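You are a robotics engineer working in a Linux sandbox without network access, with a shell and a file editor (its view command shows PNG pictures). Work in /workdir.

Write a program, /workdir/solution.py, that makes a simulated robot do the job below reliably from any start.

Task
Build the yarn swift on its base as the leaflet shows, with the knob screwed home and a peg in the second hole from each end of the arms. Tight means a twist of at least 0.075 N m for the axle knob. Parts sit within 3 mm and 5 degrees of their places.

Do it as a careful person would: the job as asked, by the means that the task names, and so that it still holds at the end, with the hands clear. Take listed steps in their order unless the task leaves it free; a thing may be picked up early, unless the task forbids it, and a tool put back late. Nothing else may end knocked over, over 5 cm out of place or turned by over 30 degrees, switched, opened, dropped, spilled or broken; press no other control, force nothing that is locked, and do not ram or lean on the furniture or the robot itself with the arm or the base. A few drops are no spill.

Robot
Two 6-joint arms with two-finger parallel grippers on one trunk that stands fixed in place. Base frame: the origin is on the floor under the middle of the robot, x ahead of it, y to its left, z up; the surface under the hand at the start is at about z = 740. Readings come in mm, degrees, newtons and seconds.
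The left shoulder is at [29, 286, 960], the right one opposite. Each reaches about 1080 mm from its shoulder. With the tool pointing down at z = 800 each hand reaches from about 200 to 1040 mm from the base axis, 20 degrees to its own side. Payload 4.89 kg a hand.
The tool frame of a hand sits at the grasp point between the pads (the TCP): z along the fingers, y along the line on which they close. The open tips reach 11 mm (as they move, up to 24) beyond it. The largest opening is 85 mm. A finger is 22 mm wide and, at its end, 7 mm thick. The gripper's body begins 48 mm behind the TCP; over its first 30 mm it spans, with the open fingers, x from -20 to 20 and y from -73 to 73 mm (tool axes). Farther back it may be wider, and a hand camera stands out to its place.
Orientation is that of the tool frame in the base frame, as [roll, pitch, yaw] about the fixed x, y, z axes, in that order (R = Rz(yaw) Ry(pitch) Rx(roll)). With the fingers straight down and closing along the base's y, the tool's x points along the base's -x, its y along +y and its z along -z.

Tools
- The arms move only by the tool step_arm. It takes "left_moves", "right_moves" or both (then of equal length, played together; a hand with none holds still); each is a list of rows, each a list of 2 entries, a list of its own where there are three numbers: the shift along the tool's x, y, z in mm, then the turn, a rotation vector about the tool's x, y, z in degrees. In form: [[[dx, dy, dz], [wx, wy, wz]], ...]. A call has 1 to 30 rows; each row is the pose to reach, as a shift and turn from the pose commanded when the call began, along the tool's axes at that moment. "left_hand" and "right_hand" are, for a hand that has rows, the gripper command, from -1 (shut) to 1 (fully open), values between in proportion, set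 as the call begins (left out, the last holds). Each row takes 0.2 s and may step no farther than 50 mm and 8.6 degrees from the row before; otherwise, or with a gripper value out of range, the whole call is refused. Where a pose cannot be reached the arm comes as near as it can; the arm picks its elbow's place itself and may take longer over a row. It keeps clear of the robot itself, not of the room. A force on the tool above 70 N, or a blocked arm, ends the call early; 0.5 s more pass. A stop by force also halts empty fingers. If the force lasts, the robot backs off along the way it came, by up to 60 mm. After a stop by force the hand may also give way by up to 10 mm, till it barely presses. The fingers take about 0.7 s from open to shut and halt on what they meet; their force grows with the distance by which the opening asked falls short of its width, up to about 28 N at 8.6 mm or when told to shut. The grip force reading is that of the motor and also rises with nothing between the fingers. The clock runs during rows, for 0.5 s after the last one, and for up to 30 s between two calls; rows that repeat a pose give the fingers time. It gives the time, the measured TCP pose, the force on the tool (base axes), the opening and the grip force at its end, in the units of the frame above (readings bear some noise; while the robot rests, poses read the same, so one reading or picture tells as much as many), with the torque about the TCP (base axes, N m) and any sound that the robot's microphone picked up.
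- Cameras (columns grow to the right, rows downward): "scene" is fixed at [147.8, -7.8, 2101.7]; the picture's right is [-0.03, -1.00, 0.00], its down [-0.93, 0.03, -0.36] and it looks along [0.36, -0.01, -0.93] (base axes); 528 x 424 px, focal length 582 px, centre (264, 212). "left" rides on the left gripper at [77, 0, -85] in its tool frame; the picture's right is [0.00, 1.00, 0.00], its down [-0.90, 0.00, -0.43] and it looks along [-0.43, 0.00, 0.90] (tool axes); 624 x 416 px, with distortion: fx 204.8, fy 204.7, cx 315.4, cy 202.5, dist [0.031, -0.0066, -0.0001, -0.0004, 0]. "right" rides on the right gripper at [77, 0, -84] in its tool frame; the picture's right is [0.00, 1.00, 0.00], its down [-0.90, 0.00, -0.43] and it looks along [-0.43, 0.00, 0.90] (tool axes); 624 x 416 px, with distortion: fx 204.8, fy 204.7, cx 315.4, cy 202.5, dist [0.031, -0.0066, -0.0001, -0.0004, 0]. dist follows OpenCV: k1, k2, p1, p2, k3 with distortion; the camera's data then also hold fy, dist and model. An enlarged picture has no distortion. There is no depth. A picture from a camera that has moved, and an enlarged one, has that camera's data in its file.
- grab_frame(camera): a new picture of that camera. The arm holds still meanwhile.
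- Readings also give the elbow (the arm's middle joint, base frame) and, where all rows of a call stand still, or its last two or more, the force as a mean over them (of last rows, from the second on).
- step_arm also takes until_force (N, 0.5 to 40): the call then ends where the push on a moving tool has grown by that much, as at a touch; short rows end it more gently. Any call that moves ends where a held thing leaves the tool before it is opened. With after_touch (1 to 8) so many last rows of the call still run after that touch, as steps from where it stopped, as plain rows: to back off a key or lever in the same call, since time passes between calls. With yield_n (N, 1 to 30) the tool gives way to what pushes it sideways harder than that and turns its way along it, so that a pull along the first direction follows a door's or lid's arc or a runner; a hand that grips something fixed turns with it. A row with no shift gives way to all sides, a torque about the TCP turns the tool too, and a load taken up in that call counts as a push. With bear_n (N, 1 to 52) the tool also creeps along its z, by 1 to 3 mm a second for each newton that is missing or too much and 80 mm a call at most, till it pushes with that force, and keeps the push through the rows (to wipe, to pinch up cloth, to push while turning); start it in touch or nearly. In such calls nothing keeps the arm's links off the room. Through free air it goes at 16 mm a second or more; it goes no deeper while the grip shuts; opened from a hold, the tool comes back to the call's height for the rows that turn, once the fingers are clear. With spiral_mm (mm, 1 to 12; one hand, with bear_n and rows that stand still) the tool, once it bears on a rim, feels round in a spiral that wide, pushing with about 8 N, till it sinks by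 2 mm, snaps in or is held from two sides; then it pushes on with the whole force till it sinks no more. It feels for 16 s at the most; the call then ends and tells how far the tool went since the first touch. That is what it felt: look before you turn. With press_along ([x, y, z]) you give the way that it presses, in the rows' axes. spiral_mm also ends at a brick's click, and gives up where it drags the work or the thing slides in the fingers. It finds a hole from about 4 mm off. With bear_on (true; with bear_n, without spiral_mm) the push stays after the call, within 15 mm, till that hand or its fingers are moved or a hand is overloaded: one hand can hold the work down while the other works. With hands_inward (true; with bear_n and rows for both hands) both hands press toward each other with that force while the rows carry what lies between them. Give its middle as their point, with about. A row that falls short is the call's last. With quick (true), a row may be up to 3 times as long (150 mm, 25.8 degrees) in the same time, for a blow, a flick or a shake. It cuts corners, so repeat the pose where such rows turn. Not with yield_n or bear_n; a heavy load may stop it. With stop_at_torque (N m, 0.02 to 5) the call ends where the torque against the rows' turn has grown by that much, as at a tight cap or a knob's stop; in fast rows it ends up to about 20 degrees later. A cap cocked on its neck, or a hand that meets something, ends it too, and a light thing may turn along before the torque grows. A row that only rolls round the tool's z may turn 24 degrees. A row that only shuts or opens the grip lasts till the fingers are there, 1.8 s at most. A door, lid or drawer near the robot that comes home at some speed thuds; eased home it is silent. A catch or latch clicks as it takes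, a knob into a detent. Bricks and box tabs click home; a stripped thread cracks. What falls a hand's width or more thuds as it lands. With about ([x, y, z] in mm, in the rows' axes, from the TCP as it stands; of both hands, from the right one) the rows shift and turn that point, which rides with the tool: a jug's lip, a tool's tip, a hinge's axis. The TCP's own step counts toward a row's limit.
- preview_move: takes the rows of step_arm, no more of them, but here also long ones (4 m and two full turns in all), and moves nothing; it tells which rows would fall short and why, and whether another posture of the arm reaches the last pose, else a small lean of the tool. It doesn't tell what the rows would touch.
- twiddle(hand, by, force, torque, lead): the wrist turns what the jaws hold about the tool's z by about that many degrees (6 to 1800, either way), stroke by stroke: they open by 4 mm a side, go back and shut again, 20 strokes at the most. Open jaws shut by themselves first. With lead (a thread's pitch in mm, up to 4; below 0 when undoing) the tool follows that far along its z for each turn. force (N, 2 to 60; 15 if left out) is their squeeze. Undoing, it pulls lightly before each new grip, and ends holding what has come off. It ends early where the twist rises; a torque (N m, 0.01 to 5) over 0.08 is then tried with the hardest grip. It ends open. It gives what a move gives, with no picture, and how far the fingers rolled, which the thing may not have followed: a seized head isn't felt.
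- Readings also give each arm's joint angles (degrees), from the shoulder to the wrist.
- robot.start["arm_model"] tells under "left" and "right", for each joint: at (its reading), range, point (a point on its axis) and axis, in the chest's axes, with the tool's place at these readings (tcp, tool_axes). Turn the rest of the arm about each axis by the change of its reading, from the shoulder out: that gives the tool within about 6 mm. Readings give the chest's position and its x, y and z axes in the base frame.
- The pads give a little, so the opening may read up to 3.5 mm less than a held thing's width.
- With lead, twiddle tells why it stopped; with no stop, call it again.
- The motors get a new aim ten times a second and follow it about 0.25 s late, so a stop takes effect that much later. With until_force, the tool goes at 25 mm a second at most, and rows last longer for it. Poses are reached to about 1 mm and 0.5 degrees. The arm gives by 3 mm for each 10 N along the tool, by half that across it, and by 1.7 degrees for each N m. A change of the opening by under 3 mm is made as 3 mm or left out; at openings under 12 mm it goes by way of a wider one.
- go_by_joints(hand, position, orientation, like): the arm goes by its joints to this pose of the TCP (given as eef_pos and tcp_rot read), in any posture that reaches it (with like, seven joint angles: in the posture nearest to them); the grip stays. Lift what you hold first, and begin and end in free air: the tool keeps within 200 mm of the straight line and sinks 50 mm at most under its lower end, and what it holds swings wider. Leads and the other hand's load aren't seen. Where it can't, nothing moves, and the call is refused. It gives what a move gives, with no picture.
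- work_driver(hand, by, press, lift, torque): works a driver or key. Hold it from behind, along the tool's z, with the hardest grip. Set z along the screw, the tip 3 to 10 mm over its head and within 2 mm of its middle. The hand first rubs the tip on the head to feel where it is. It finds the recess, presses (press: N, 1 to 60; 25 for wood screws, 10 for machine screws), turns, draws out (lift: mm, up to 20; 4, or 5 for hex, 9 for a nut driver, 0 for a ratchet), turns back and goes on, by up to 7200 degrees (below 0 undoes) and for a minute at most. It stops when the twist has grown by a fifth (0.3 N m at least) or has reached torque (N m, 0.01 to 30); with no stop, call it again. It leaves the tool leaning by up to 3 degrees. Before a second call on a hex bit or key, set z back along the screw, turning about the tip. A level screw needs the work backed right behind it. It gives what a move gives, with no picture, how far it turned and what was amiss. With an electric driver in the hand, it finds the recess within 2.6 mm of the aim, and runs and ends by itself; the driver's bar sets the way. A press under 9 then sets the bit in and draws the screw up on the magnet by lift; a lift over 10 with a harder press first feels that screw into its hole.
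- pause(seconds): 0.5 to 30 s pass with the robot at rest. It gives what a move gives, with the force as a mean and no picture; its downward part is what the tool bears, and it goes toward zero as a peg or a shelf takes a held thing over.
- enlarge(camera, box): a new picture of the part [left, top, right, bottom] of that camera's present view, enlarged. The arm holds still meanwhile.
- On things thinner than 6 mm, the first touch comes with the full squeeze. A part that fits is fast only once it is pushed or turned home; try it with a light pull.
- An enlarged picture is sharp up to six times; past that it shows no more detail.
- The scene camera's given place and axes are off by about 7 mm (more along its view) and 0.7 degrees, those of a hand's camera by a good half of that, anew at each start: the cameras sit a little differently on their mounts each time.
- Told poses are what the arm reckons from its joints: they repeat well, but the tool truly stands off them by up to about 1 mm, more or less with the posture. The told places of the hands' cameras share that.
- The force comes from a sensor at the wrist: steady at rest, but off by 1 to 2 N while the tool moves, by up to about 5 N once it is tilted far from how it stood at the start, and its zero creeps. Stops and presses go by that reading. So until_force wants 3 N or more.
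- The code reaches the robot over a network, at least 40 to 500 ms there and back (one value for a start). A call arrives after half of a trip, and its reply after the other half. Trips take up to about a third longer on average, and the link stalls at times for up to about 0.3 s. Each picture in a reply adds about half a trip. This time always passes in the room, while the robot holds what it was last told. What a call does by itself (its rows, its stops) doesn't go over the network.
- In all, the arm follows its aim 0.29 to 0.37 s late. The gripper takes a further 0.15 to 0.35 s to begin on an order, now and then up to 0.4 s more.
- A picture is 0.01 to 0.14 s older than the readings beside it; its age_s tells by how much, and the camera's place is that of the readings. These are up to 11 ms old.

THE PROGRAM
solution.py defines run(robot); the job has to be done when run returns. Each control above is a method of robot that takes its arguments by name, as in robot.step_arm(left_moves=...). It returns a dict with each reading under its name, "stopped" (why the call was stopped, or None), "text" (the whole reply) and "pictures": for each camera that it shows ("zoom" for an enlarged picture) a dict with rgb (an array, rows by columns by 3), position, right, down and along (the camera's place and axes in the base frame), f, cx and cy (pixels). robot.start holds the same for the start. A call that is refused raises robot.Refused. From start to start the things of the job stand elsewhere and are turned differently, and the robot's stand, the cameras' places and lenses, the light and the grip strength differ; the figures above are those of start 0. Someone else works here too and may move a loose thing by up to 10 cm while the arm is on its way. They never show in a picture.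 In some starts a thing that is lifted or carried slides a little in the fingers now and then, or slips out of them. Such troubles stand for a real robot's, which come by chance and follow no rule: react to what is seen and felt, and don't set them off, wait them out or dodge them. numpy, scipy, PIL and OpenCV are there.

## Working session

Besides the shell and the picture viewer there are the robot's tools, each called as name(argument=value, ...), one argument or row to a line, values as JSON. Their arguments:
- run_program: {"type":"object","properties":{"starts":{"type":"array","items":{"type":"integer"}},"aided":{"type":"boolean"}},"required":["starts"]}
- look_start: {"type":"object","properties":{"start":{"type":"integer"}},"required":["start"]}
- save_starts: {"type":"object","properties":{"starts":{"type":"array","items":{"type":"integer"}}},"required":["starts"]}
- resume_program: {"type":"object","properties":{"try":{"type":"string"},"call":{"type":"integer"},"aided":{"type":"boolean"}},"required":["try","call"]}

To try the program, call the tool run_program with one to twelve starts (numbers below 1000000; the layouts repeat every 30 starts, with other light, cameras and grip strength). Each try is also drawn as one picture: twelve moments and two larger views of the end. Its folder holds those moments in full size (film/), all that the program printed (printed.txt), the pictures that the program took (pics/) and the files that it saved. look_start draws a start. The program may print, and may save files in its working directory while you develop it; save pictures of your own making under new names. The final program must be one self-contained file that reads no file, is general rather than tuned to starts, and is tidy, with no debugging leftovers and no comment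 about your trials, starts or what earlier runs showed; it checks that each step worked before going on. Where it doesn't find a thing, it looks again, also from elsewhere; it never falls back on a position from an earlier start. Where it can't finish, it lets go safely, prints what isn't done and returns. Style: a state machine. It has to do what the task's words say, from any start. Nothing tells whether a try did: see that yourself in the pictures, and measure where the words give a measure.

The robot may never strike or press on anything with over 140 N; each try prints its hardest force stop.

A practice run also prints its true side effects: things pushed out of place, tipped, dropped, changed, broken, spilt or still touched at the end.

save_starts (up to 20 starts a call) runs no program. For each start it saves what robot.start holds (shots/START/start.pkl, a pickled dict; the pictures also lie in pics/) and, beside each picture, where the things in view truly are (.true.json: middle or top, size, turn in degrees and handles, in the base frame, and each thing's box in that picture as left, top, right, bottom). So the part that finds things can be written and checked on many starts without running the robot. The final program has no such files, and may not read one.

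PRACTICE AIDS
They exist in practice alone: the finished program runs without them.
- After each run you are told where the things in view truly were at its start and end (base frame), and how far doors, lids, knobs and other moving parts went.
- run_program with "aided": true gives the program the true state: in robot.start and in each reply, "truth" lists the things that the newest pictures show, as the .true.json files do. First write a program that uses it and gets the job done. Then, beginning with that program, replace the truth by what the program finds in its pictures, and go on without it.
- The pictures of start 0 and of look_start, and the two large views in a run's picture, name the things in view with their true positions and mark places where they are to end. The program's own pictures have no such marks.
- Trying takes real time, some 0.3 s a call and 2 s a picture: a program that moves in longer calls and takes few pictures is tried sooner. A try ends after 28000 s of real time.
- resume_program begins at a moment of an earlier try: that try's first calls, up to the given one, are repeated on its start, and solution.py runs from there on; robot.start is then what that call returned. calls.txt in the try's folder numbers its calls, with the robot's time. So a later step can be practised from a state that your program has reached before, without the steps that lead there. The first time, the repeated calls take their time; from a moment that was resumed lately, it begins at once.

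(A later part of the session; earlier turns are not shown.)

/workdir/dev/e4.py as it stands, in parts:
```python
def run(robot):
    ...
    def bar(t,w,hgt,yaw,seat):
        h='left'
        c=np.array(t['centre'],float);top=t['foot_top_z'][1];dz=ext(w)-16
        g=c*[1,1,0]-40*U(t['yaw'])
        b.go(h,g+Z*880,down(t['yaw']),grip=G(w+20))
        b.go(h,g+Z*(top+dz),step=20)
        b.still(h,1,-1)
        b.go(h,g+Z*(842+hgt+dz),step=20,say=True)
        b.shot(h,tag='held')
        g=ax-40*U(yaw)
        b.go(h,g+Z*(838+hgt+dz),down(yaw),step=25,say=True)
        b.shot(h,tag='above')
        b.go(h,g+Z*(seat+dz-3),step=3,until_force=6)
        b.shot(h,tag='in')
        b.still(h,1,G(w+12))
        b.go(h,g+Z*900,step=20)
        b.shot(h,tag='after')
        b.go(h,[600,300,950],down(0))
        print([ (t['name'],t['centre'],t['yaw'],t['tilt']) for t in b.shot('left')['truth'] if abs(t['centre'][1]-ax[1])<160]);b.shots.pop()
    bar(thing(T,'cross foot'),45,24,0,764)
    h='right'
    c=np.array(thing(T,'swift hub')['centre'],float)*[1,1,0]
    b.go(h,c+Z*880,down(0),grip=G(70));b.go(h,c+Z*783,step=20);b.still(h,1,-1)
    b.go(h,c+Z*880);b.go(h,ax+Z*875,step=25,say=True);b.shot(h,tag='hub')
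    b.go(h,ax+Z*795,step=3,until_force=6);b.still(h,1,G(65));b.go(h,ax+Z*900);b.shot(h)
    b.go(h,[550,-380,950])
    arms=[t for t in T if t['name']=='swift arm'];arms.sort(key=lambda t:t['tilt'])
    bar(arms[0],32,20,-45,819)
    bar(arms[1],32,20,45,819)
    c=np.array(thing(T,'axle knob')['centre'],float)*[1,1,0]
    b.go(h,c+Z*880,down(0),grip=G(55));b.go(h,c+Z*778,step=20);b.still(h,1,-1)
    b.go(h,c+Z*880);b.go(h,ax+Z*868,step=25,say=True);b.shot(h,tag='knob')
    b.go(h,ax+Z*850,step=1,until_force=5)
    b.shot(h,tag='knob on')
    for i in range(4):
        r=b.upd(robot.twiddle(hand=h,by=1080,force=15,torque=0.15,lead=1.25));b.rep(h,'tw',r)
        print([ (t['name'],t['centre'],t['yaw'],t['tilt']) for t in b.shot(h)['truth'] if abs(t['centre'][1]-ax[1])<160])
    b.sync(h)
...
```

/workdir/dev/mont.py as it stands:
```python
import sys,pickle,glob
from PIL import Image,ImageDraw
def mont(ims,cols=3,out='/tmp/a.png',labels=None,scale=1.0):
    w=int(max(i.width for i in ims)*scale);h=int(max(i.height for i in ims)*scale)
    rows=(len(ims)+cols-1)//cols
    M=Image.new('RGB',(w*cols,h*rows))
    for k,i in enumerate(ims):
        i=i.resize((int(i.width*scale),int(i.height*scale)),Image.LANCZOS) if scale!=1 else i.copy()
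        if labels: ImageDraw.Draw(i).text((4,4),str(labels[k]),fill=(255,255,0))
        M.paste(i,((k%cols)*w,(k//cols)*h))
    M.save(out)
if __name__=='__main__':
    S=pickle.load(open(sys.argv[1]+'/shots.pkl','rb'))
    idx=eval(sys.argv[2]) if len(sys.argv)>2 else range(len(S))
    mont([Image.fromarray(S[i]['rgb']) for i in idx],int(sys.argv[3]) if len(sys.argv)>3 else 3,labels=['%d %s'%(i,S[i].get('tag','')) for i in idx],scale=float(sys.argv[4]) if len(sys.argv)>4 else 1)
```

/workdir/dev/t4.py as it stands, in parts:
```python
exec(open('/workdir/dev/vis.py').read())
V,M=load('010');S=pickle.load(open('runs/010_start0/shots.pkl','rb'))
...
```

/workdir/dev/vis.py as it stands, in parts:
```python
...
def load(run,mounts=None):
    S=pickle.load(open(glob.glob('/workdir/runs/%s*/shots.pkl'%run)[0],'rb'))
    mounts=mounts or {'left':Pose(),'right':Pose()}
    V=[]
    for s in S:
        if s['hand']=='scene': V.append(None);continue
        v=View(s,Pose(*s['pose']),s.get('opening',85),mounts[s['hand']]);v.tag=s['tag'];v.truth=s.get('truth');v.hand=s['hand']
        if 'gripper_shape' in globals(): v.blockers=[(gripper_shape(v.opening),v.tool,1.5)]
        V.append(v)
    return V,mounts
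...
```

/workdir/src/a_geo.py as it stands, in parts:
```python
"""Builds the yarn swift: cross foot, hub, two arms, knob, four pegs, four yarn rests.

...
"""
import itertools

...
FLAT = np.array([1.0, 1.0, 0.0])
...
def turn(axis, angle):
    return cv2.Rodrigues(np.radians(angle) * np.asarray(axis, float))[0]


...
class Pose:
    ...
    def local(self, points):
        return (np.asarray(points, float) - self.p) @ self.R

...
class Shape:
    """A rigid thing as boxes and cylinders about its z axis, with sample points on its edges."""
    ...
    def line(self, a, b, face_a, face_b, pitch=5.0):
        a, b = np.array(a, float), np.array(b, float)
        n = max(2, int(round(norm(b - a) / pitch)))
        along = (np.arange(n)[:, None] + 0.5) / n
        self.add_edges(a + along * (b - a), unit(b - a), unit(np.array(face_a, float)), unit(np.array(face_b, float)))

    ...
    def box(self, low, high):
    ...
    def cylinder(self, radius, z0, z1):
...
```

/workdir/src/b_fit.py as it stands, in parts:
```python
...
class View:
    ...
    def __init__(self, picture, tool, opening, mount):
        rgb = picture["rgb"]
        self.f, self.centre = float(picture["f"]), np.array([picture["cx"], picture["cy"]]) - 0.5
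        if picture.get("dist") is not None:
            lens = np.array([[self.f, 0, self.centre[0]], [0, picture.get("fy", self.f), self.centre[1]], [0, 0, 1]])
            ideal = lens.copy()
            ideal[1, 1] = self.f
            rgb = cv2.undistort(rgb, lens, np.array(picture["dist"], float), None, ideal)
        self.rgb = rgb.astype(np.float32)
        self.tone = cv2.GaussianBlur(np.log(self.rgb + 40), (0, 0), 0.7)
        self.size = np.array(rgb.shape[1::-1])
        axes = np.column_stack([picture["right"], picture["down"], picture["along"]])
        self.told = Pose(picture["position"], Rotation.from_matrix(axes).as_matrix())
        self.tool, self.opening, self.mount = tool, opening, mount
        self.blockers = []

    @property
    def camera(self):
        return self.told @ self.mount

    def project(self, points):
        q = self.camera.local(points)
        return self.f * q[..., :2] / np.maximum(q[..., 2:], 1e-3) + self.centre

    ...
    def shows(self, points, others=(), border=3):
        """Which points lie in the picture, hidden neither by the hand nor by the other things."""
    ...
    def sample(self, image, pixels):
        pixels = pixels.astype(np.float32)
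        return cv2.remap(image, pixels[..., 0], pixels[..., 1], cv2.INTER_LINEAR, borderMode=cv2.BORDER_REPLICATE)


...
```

View /tmp/a.png

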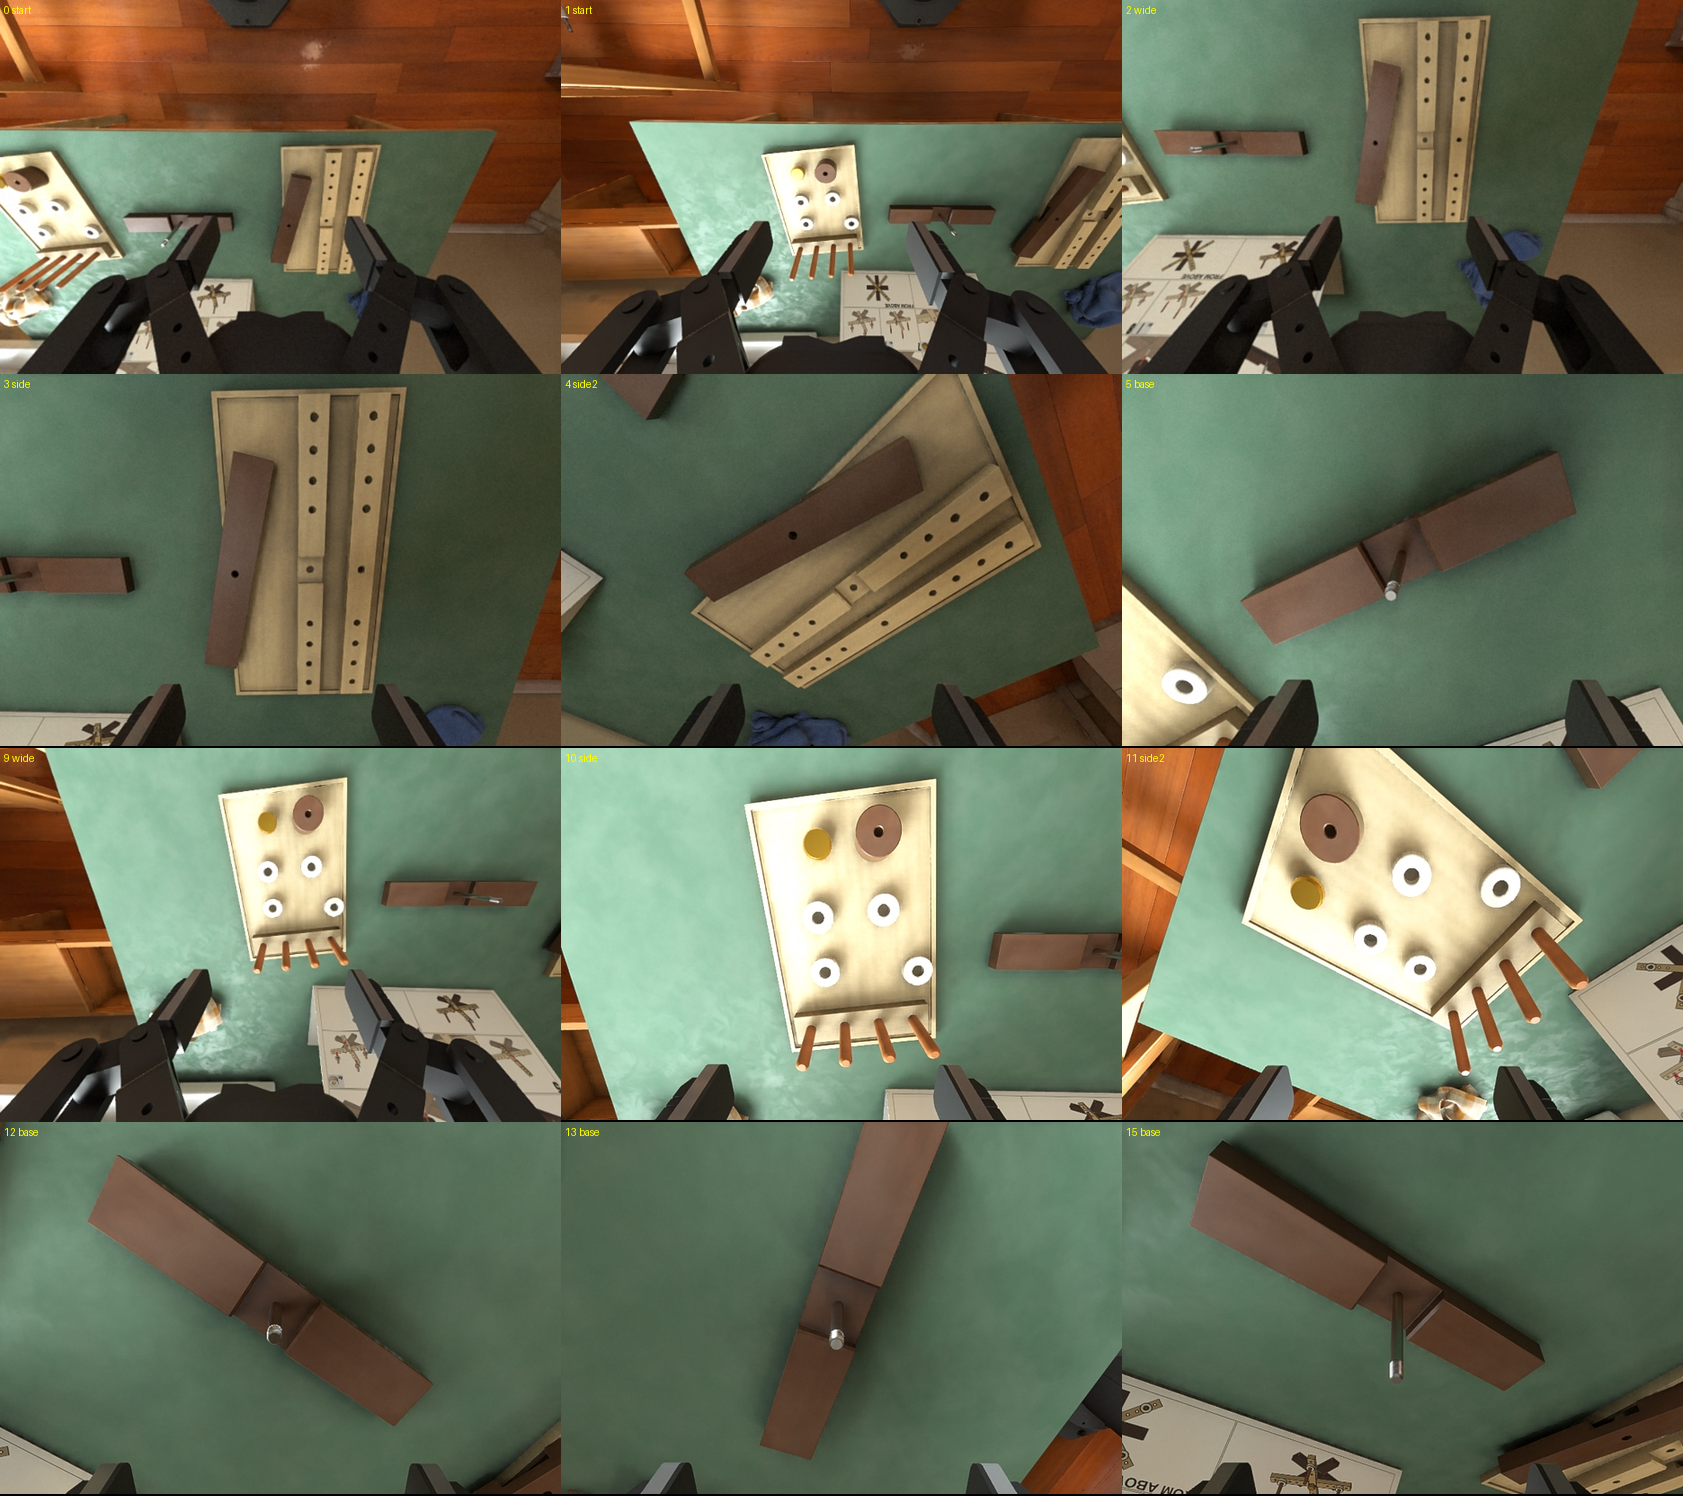

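```bash
cd /workdir && python - <<'E'
import pickle,glob,json,numpy as np
np.set_printoptions(precision=2,suppress=True,linewidth=200)
s=pickle.load(open('shots/0/start.pkl','rb'))
print([k for k in s])
m=s['arm_model']
print(type(m['left']), m['left'].keys() if isinstance(m['left'],dict) else '')
for h in ('left','right'):
    for k,v in m[h].items():
        if isinstance(v,list) and isinstance(v[0],dict):
            for j in v: print(h,j)
        else: print(h,k,v)
for n in range(20):
    s=pickle.load(open('shots/%d/start.pkl'%n,'rb'))
    T={}
    for f in glob.glob('shots/%d/pics/*.true.json'%n):
        d=json.load(open(f))
        for t in (d if isinstance(d,list) else d.get('things',d.get('truth'))): T[t['name']]=t
    b=np.array(T['swift base']['centre']) if 'swift base' in T else None
    l=T.get('swift leaflet')
    print(n,b,T['swift base']['yaw'],'leaf',l and (np.array(l['centre'])-b,l['yaw']),'chest',s['chest position'],np.round(s['chest axes'][0],3),s['left_eef_pos'],s['right_eef_pos'])
E
```

```text
['stopped', 'text', 'clock', 'left_eef_pos', 'left_tcp_rot', 'left_ft_force', 'left_wrist_torque', 'left_opening', 'left_finger_force', 'left_joint angles', 'left_elbow', 'right_eef_pos', 'right_tcp_rot', 'right_ft_force', 'right_wrist_torque', 'right_opening', 'right_finger_force', 'right_joint angles', 'right_elbow', 'chest position', 'chest axes', 'pictures', 'arm_model']
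<class 'dict'> dict_keys(['at', 'range', 'point', 'axis', 'slides', 'tcp', 'tool_axes'])
left at [13.1, 21.96, 0.0, 81.75, 103.7, 89.98, 13.11]
left range [[-170.0, 170.0], [-95.0, 112.0], [0.0, 0.0], [2.0, 164.0], [-66.0, 273.0], [-170.0, 170.0], [-175.0, 175.0]]
left point [[60.0, 420.0, 0.0], [28.7, 285.6, 0.0], [28.7, 285.6, 0.0], [213.2, 377.2, 394.2], [584.1, 290.8, 301.3], [555.4, 167.1, 301.3], [652.7, 144.5, 201.3]]
left axis [[0.0, 0.0, -1.0], [0.2267, 0.974, 0.0], [0.0, 0.0, 0.0], [0.2267, 0.974, 0.0], [-0.2267, -0.974, 0.0], [0.974, -0.2267, -0.0002], [0.0002, 0.0003, 1.0]]
left slides [False, False, False, False, False, False, False]
left tcp [652.7, 144.4, 59.2]
left tool_axes [[-1.0, -0.0001, 0.0002], [-0.0001, 1.0, -0.0003], [-0.0002, -0.0003, -1.0]]
right at [-11.26, -0.69, 0.0, 106.14, 105.52, 90.16, -11.31]
right range [[-170.0, 170.0], [-95.0, 112.0], [0.0, 0.0], [2.0, 164.0], [-66.0, 273.0], [-170.0, 170.0], [-175.0, 175.0]]
right point [[60.0, -420.0, 0.0], [86.9, -284.7, 0.0], [86.9, -284.7, 0.0], [56.4, -412.1, 425.0], [426.9, -485.9, 320.5], [451.7, -361.4, 320.5], [549.9, -381.2, 220.6]]
right axis [[0.0, 0.0, 1.0], [0.1952, 0.9808, 0.0], [0.0, 0.0, 0.0], [0.1952, 0.9808, 0.0], [-0.1952, -0.9808, 0.0], [-0.9808, 0.1952, -0.0012], [0.0006, -0.0029, -1.0]]
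right slides [False, False, False, False, False, False, False]
right tcp [550.0, -381.6, 78.6]
right tool_axes [[-1.0, -0.0009, -0.0006], [-0.0009, 1.0, -0.0029], [0.0006, -0.0029, -1.0]]
0 [652. -50. 786.] -90.0 leaf None chest [-0.0, 0.0, 959.9] [1. 0. 0.] [652.7, 144.8, 1019.2] [550.1, -381.5, 1038.7]
1 [652. -50. 786.] -90.0 leaf None chest [0.1, 0.1, 960.2] [1. 0. 0.] [548.9, 114.1, 1054.9] [590.8, -421.3, 1021.4]
2 [ 752. -100.  786.] -90.0 leaf None chest [0.1, 0.2, 960.1] [1. 0. 0.] [596.8, 80.7, 1040.3] [622.3, -479.2, 1052.3]
3 [652. -50. 786.] -90.0 leaf None chest [0.1, -0.1, 959.8] [1. 0. 0.] [550.7, 104.1, 1042.1] [664.3, -404.8, 1004.0]
4 [702. 100. 786.] -90.0 leaf None chest [0.1, 0.0, 959.9] [1. 0. 0.] [588.9, 265.6, 1045.0] [542.7, -139.5, 1063.7]
5 [702.   0. 786.] -90.0 leaf None chest [0.0, 0.1, 959.9] [1. 0. 0.] [647.6, 208.3, 1083.4] [639.9, -297.6, 1090.0]
6 [ 652. -100.  786.] -90.0 leaf None chest [-0.1, -0.1, 959.8] [1. 0. 0.] [556.9, 59.1, 1022.6] [621.8, -493.9, 1017.6]
7 [652. -50. 786.] -90.0 leaf None chest [-0.2, -0.1, 960.2] [1. 0. 0.] [531.7, 178.1, 1081.1] [669.1, -390.2, 1007.3]
8 [652.  50. 786.] -90.0 leaf None chest [-0.1, -0.3, 960.0] [1. 0. 0.] [534.4, 268.6, 1048.0] [642.2, -225.6, 1025.6]
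9 [652.  50. 786.] -90.0 leaf None chest [0.0, 0.0, 959.9] [1. 0. 0.] [569.2, 297.6, 1024.8] [529.7, -183.9, 1066.5]
10 [802.   0. 786.] -90.0 leaf None chest [0.0, -0.0, 960.0] [1. 0. 0.] [603.7, 242.4, 1022.2] [625.0, -257.8, 1065.9]
11 [752. 100. 786.] -90.0 leaf None chest [0.0, 0.2, 959.9] [1. 0. 0.] [594.4, 369.4, 1045.8] [623.7, -220.6, 1011.2]
12 [ 702. -100.  786.] -90.0 leaf None chest [0.0, 0.2, 960.1] [1. 0. 0.] [588.2, 85.1, 1010.3] [602.5, -420.8, 1008.4]
13 [802. 100. 786.] -90.0 leaf None chest [-0.1, -0.1, 960.1] [1. 0. 0.] [648.2, 305.3, 1026.3] [394.9, -598.2, 1000.1]Traceback (most recent call last):
  File "<stdin>", line 20, in <module>
KeyError: 'swift base'
```

```bash
cd /workdir && cat >> src/a_geo.py <<'E'


def tray_shape(length):
    shape = Shape().box([-length / 2, -105, -8], [length / 2, 105, 0])
    for s in (-1, 1):
        l = length / 2
        shape.box([-l, s * 102 - 3, 0], [l, s * 102 + 3, 4]).box([s * (l - 3) - 3, -99, 0], [s * (l - 3) + 3, 99, 4])
        for inset in (0, 6):
            shape.line([inset - l, s * (105 - inset), 4], [l - inset, s * (105 - inset), 4], Z, Z, pitch=10)
            shape.line([s * (l - inset), inset - 105, 4], [s * (l - inset), 105 - inset, 4], Z, Z, pitch=10)
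    return shape


def finger_reach(opening):
    """How far the finger tips stand beyond the TCP."""
    return float(np.sqrt(57.15 ** 2 - (opening / 2 - 5.5) ** 2) - 33)


@functools.cache
def gripper_shape(opening):
    half, tip = opening / 2, finger_reach(opening)
    shape = Shape()
    for s in (-1, 1):
        for x, y0, y1, z0, z1 in ((11, half, half + 7, tip - 6, tip), (11, half, half + 14, tip - 38, tip - 6),
                                  (14, half + 2, half + 31, tip - 54, tip - 38), (19.5, 6, half + 14, -76, tip - 43),
                                  (14, 30, max(half + 31, 62), -95, tip - 54)):
            shape.box([-x, min(s * y0, s * y1), z0], [x, max(s * y0, s * y1), z1])
    shape.box([-20, -40, -102], [20, 40, -48]).box([-55, -18, -119], [-31, 18, -83])
    return shape.box([30, -25, -120], [98, 25, -82]).cylinder(40, -200, -102)
E
sed -i 's/^import itertools/import functools\nimport itertools/' src/a_geo.py
sed -i 's/gripper_shape(v.opening)/gripper_shape(round(v.opening))/' dev/vis.py
cat > dev/t5.py <<'E'
exec(open('/workdir/dev/vis.py').read())
import matplotlib; matplotlib.use('Agg'); import matplotlib.pyplot as plt
N={'cross foot':'foot','swift hub':'hub','swift arm':'arm','skein peg':'peg','yarn rest':'rest','axle knob':'knob','swift base':'base'}
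fig,ax=plt.subplots(2,3,figsize=(16,10))
col=dict(foot='k',hub='m',arm='y',peg='r',rest='c',knob='orange',base='b',table='g',board='grey')
for a,run in zip(ax.ravel(),['011_start%d'%n for n in (33,36,37,41,44,45)]):
    V,m=load(run); T={(t['name'],tuple(t['centre'])):t for t in V[0].truth}.values()
    for v in V[2:]:
        for t in T:
            c=np.array(t['centre']);R=turn(Z,t['yaw'])
            if t['name']=='fittings board': k='board';P=np.array([c*FLAT+Z*748+R@[x,y,0] for x,y in((0,0),(0,-60),(0,-140))])
            elif t['name'] in N:
                k=N[t['name']];top=c*FLAT+Z*t['foot_top_z'][1]
                if k=='base': top=c*FLAT+Z*764
                P={'foot':[[50,0,0],[-90,0,0]],'base':[[50,0,0],[-90,0,0]],'arm':[[45,0,0],[-45,0,0]],'hub':[[14,0,0],[-14,0,0]],'rest':[[13,0,0],[-13,0,0]],'knob':[[4,0,0]],'peg':[[0,0,-30],[0,0,-60]]}[k]
                P=top+np.array(P)@R.T
            else: continue
            sets=[(k,P)]+([('table',c*FLAT+Z*740+np.array([[80,0,0],[-80,50,0],[-150,-50,0]]))] if k=='base' else [])
            for k,P in sets:
                P=P[v.shows(P)]
                if not len(P):continue
                rgb=v.sample(cv2.blur(v.rgb,(3,3)),v.project(P)[None])[0]
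                L=np.log(rgb+10)
                a.scatter(L[:,0]-L[:,1],L[:,1]-L[:,2],c=col[k],s=rgb.mean(1)/5,alpha=.6)
    a.set_title(run);a.set_xlim(-.6,1);a.set_ylim(-.3,1.8);a.grid()
plt.tight_layout();plt.savefig('/tmp/a.png',dpi=80)
E
python dev/t5.py 2>&1 | tail -3
```

```text
    import matplotlib; matplotlib.use('Agg'); import matplotlib.pyplot as plt
    ^^^^^^^^^^^^^^^^^
ModuleNotFoundError: No module named 'matplotlib'
```

View /tmp/a.png

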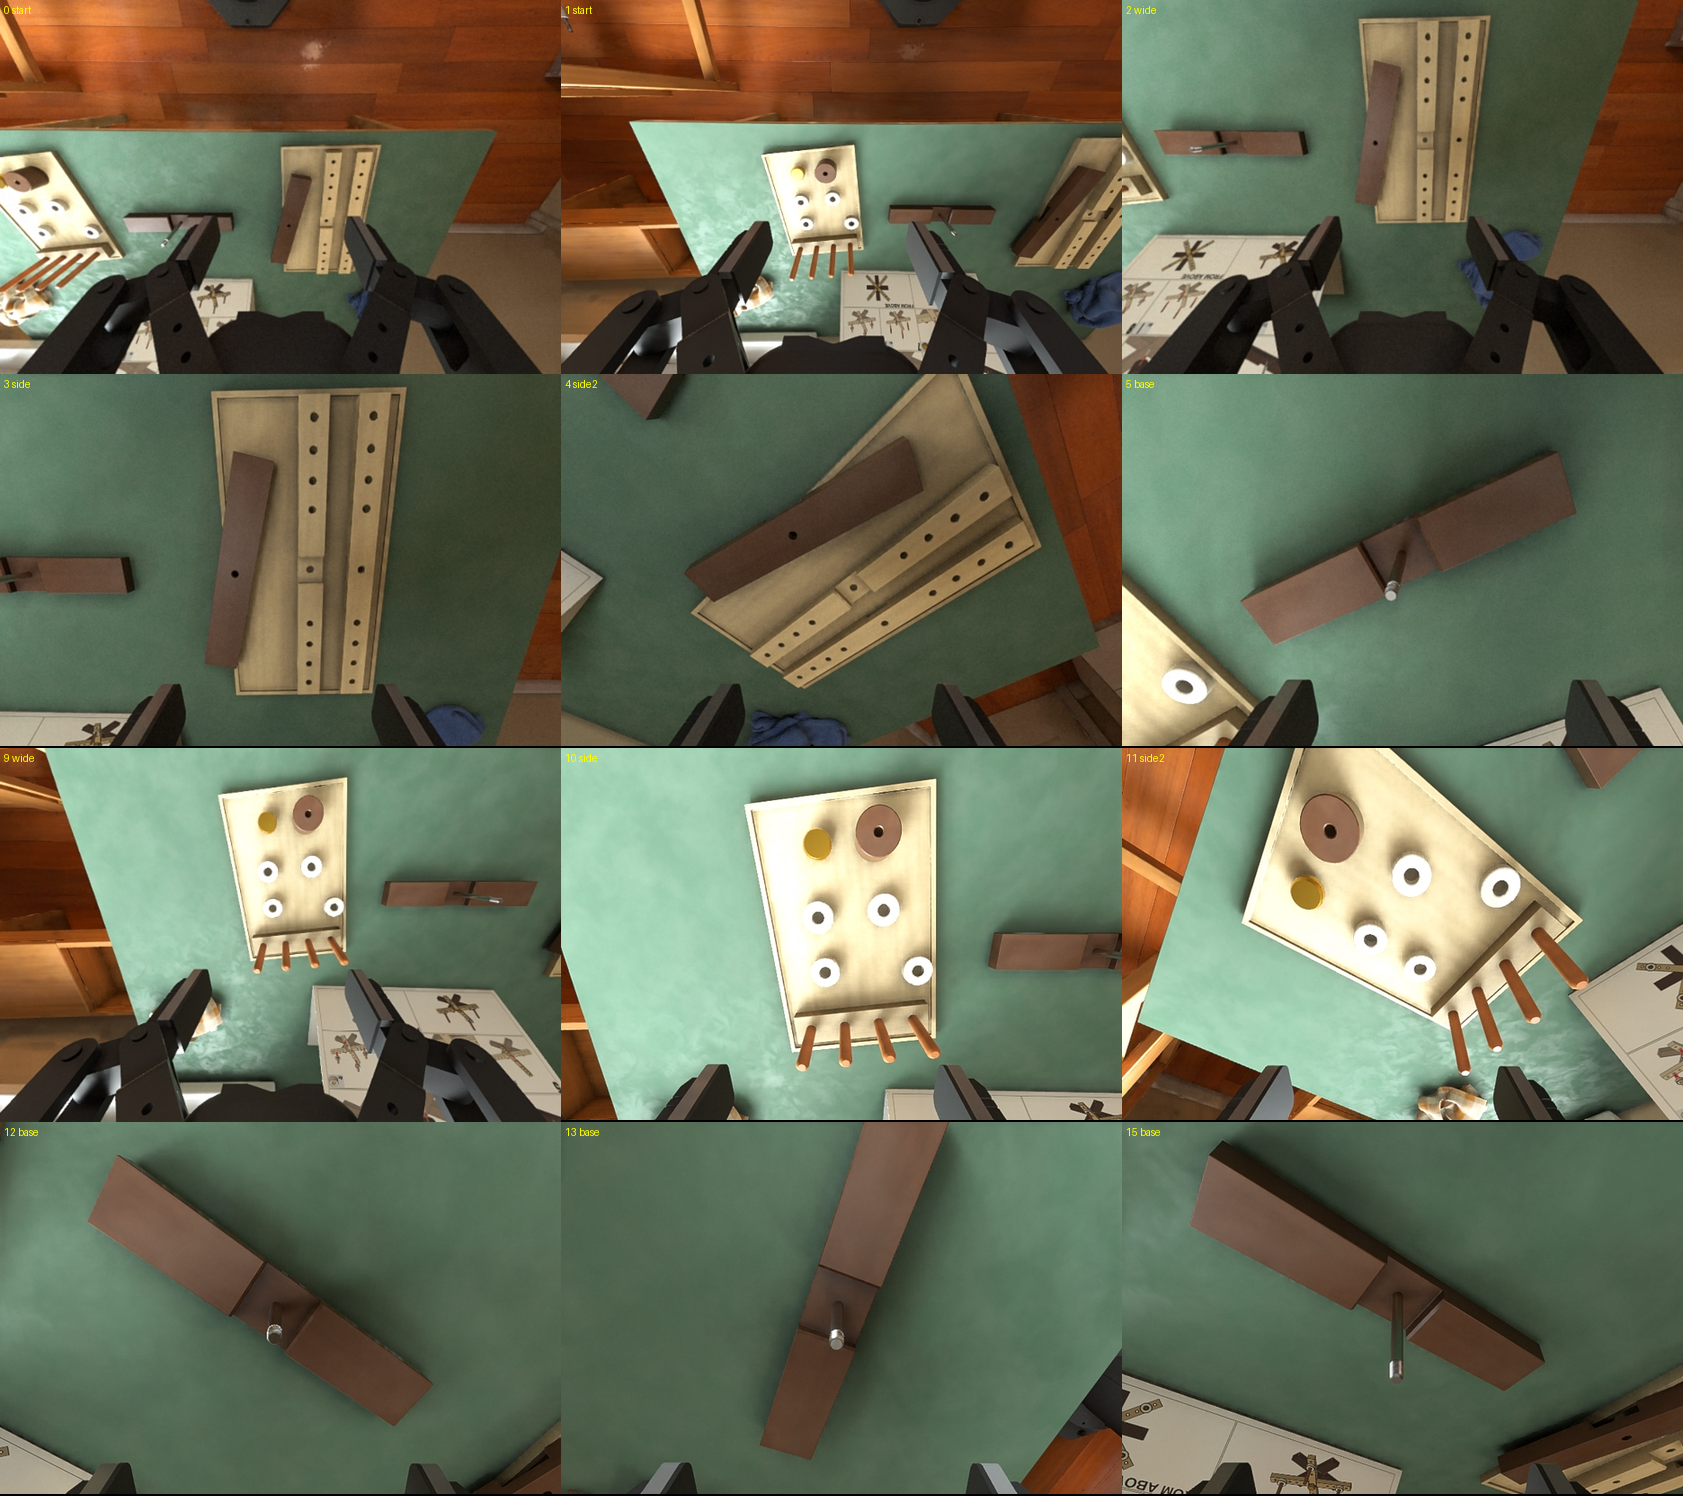

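```bash
cd /workdir && python - <<'E'
s=open('dev/t5.py').read()
s=s.replace("import matplotlib; matplotlib.use('Agg'); import matplotlib.pyplot as plt\n","D={}\n").replace("fig,ax=plt.subplots(2,3,figsize=(16,10))\n","").replace("zip(ax.ravel(),","zip(range(6),")
s=s.replace("a.scatter(L[:,0]-L[:,1],L[:,1]-L[:,2],c=col[k],s=rgb.mean(1)/5,alpha=.6)","D.setdefault(k,{}).setdefault(run,[]).extend(np.c_[L[:,0]-L[:,1],L[:,1]-L[:,2],rgb.mean(1)])")
s=s[:s.index("    a.set_title")]+'''
for k,d in D.items():
    A=np.concatenate(list(d.values()))
    print('%-6s'%k,' '.join('(%.2f %.2f %3d)'%tuple(np.median(x,0)) for x in d.values()),'| rg',np.percentile(A[:,0],[8,92]),'gb',np.percentile(A[:,1],[8,92]))
'''
open('dev/t5.py','w').write(s)
E
python dev/t5.py
```

```text
(no output)
```

```bash
cd /workdir && python - <<'E'
s=open('dev/t5.py').read()
print(s[-700:])
exec(open('/workdir/dev/vis.py').read())
V,m=load('011_start44');v=V[3]
P=np.array([[798,173,774.]])
print(v.project(P),v.shows(P),v.tool.local(v.camera.p))
E
```

```text
+np.array(P)@R.T
            else: continue
            sets=[(k,P)]+([('table',c*FLAT+Z*740+np.array([[80,0,0],[-80,50,0],[-150,-50,0]]))] if k=='base' else [])
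            for k,P in sets:
                P=P[v.shows(P)]
                if not len(P):continue
                rgb=v.sample(cv2.blur(v.rgb,(3,3)),v.project(P)[None])[0]
                L=np.log(rgb+10)
                D.setdefault(k,{}).setdefault(run,[]).extend(np.c_[L[:,0]-L[:,1],L[:,1]-L[:,2],rgb.mean(1)])

for k,d in D.items():
    A=np.concatenate(list(d.values()))
    print('%-6s'%k,' '.join('(%.2f %.2f %3d)'%tuple(np.median(x,0)) for x in d.values()),'| rg',np.percentile(A[:,0],[8,92]),'gb',np.percentile(A[:,1],[8,92]))

[[260.55 221.51]] [False] [ 78.3   -0.13 -83.88]
```

```bash
cd /workdir && python - <<'E'
s=open('src/a_geo.py').read()
s=s.replace("def gripper_shape(opening):","def gripper_shape(opening, with_wrist=True):")
s=s.replace("""    shape.box([-20, -40, -102], [20, 40, -48]).box([-55, -18, -119], [-31, 18, -83])
    return shape.box([30, -25, -120], [98, 25, -82]).cylinder(40, -200, -102)
""","""    shape.box([-20, -40, -102], [20, 40, -48])
    if with_wrist:
        shape.box([-55, -18, -119], [-31, 18, -83]).box([30, -25, -120], [98, 25, -82]).cylinder(40, -200, -102)
    return shape
""")
open('src/a_geo.py','w').write(s)
s=open('src/b_fit.py').read()
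s=s.replace("""        self.tool, self.opening, self.mount = tool, opening, mount
        self.blockers = []
""","""        self.tool, self.mount = tool, mount
        self.blockers = [(gripper_shape(round(opening), False), tool, 1.5)]
""")
open('src/b_fit.py','w').write(s)
s=open('dev/vis.py').read()
s=s.replace("        if 'gripper_shape' in globals(): v.blockers=[(gripper_shape(round(v.opening)),v.tool,1.5)]\n","")
open('dev/vis.py','w').write(s)
E
python dev/t5.py
```

```text
foot   (0.23 0.17  62) (0.26 0.20  73) (0.31 0.26  75) (0.21 0.19  67) (0.25 0.20  74) (0.27 0.20  80) | rg [0.19 0.31] gb [0.14 0.28]
arm    (0.14 0.32 107) (0.17 0.33 151) (0.18 0.37 138) (0.11 0.35 142) (0.17 0.35 132) (0.16 0.30 164) | rg [0.11 0.19] gb [0.29 0.38]
base   (0.24 0.18  73) (0.31 0.24  77) (0.28 0.22  82) (0.25 0.25  74) (0.25 0.21  81) (0.27 0.21  82) | rg [0.2  0.33] gb [0.14 0.29]
table  (-0.26 0.17  87) (-0.18 0.22  98) (-0.20 0.22 103) (-0.25 0.23  93) (-0.23 0.21  95) (-0.22 0.20 105) | rg [-0.27 -0.18] gb [0.17 0.24]
rest   (-0.00 0.00 254) (0.03 0.02 237) (0.00 0.00 253) (-0.02 0.00 245) (0.00 0.01 246) (0.02 0.05 218) | rg [-0.03  0.05] gb [-0.01  0.1 ]
board  (0.06 0.20 194) (0.08 0.20 217) (0.11 0.26 214) (0.06 0.26 205) (0.06 0.21 227) (0.10 0.24 203) | rg [0.03 0.14] gb [0.19 0.26]
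hub    (0.28 0.21 104) (0.35 0.26 108) (0.34 0.27 104) (0.29 0.28 100) (0.29 0.25 116) (0.29 0.21  97) | rg [0.27 0.35] gb [0.21 0.29]
peg    (0.45 0.50  76) (0.55 0.61  87) (0.53 0.58  79) (0.49 0.61  73) (0.50 0.56  89) (0.48 0.54  89) | rg [0.43 0.56] gb [0.49 0.63]
knob   (0.30 1.10  83) (0.30 1.04 105) (0.30 1.08  92) (0.29 1.14  80) (0.24 1.02 118) (0.23 1.02 128) | rg [0.23 0.31] gb [1.01 1.14]
```

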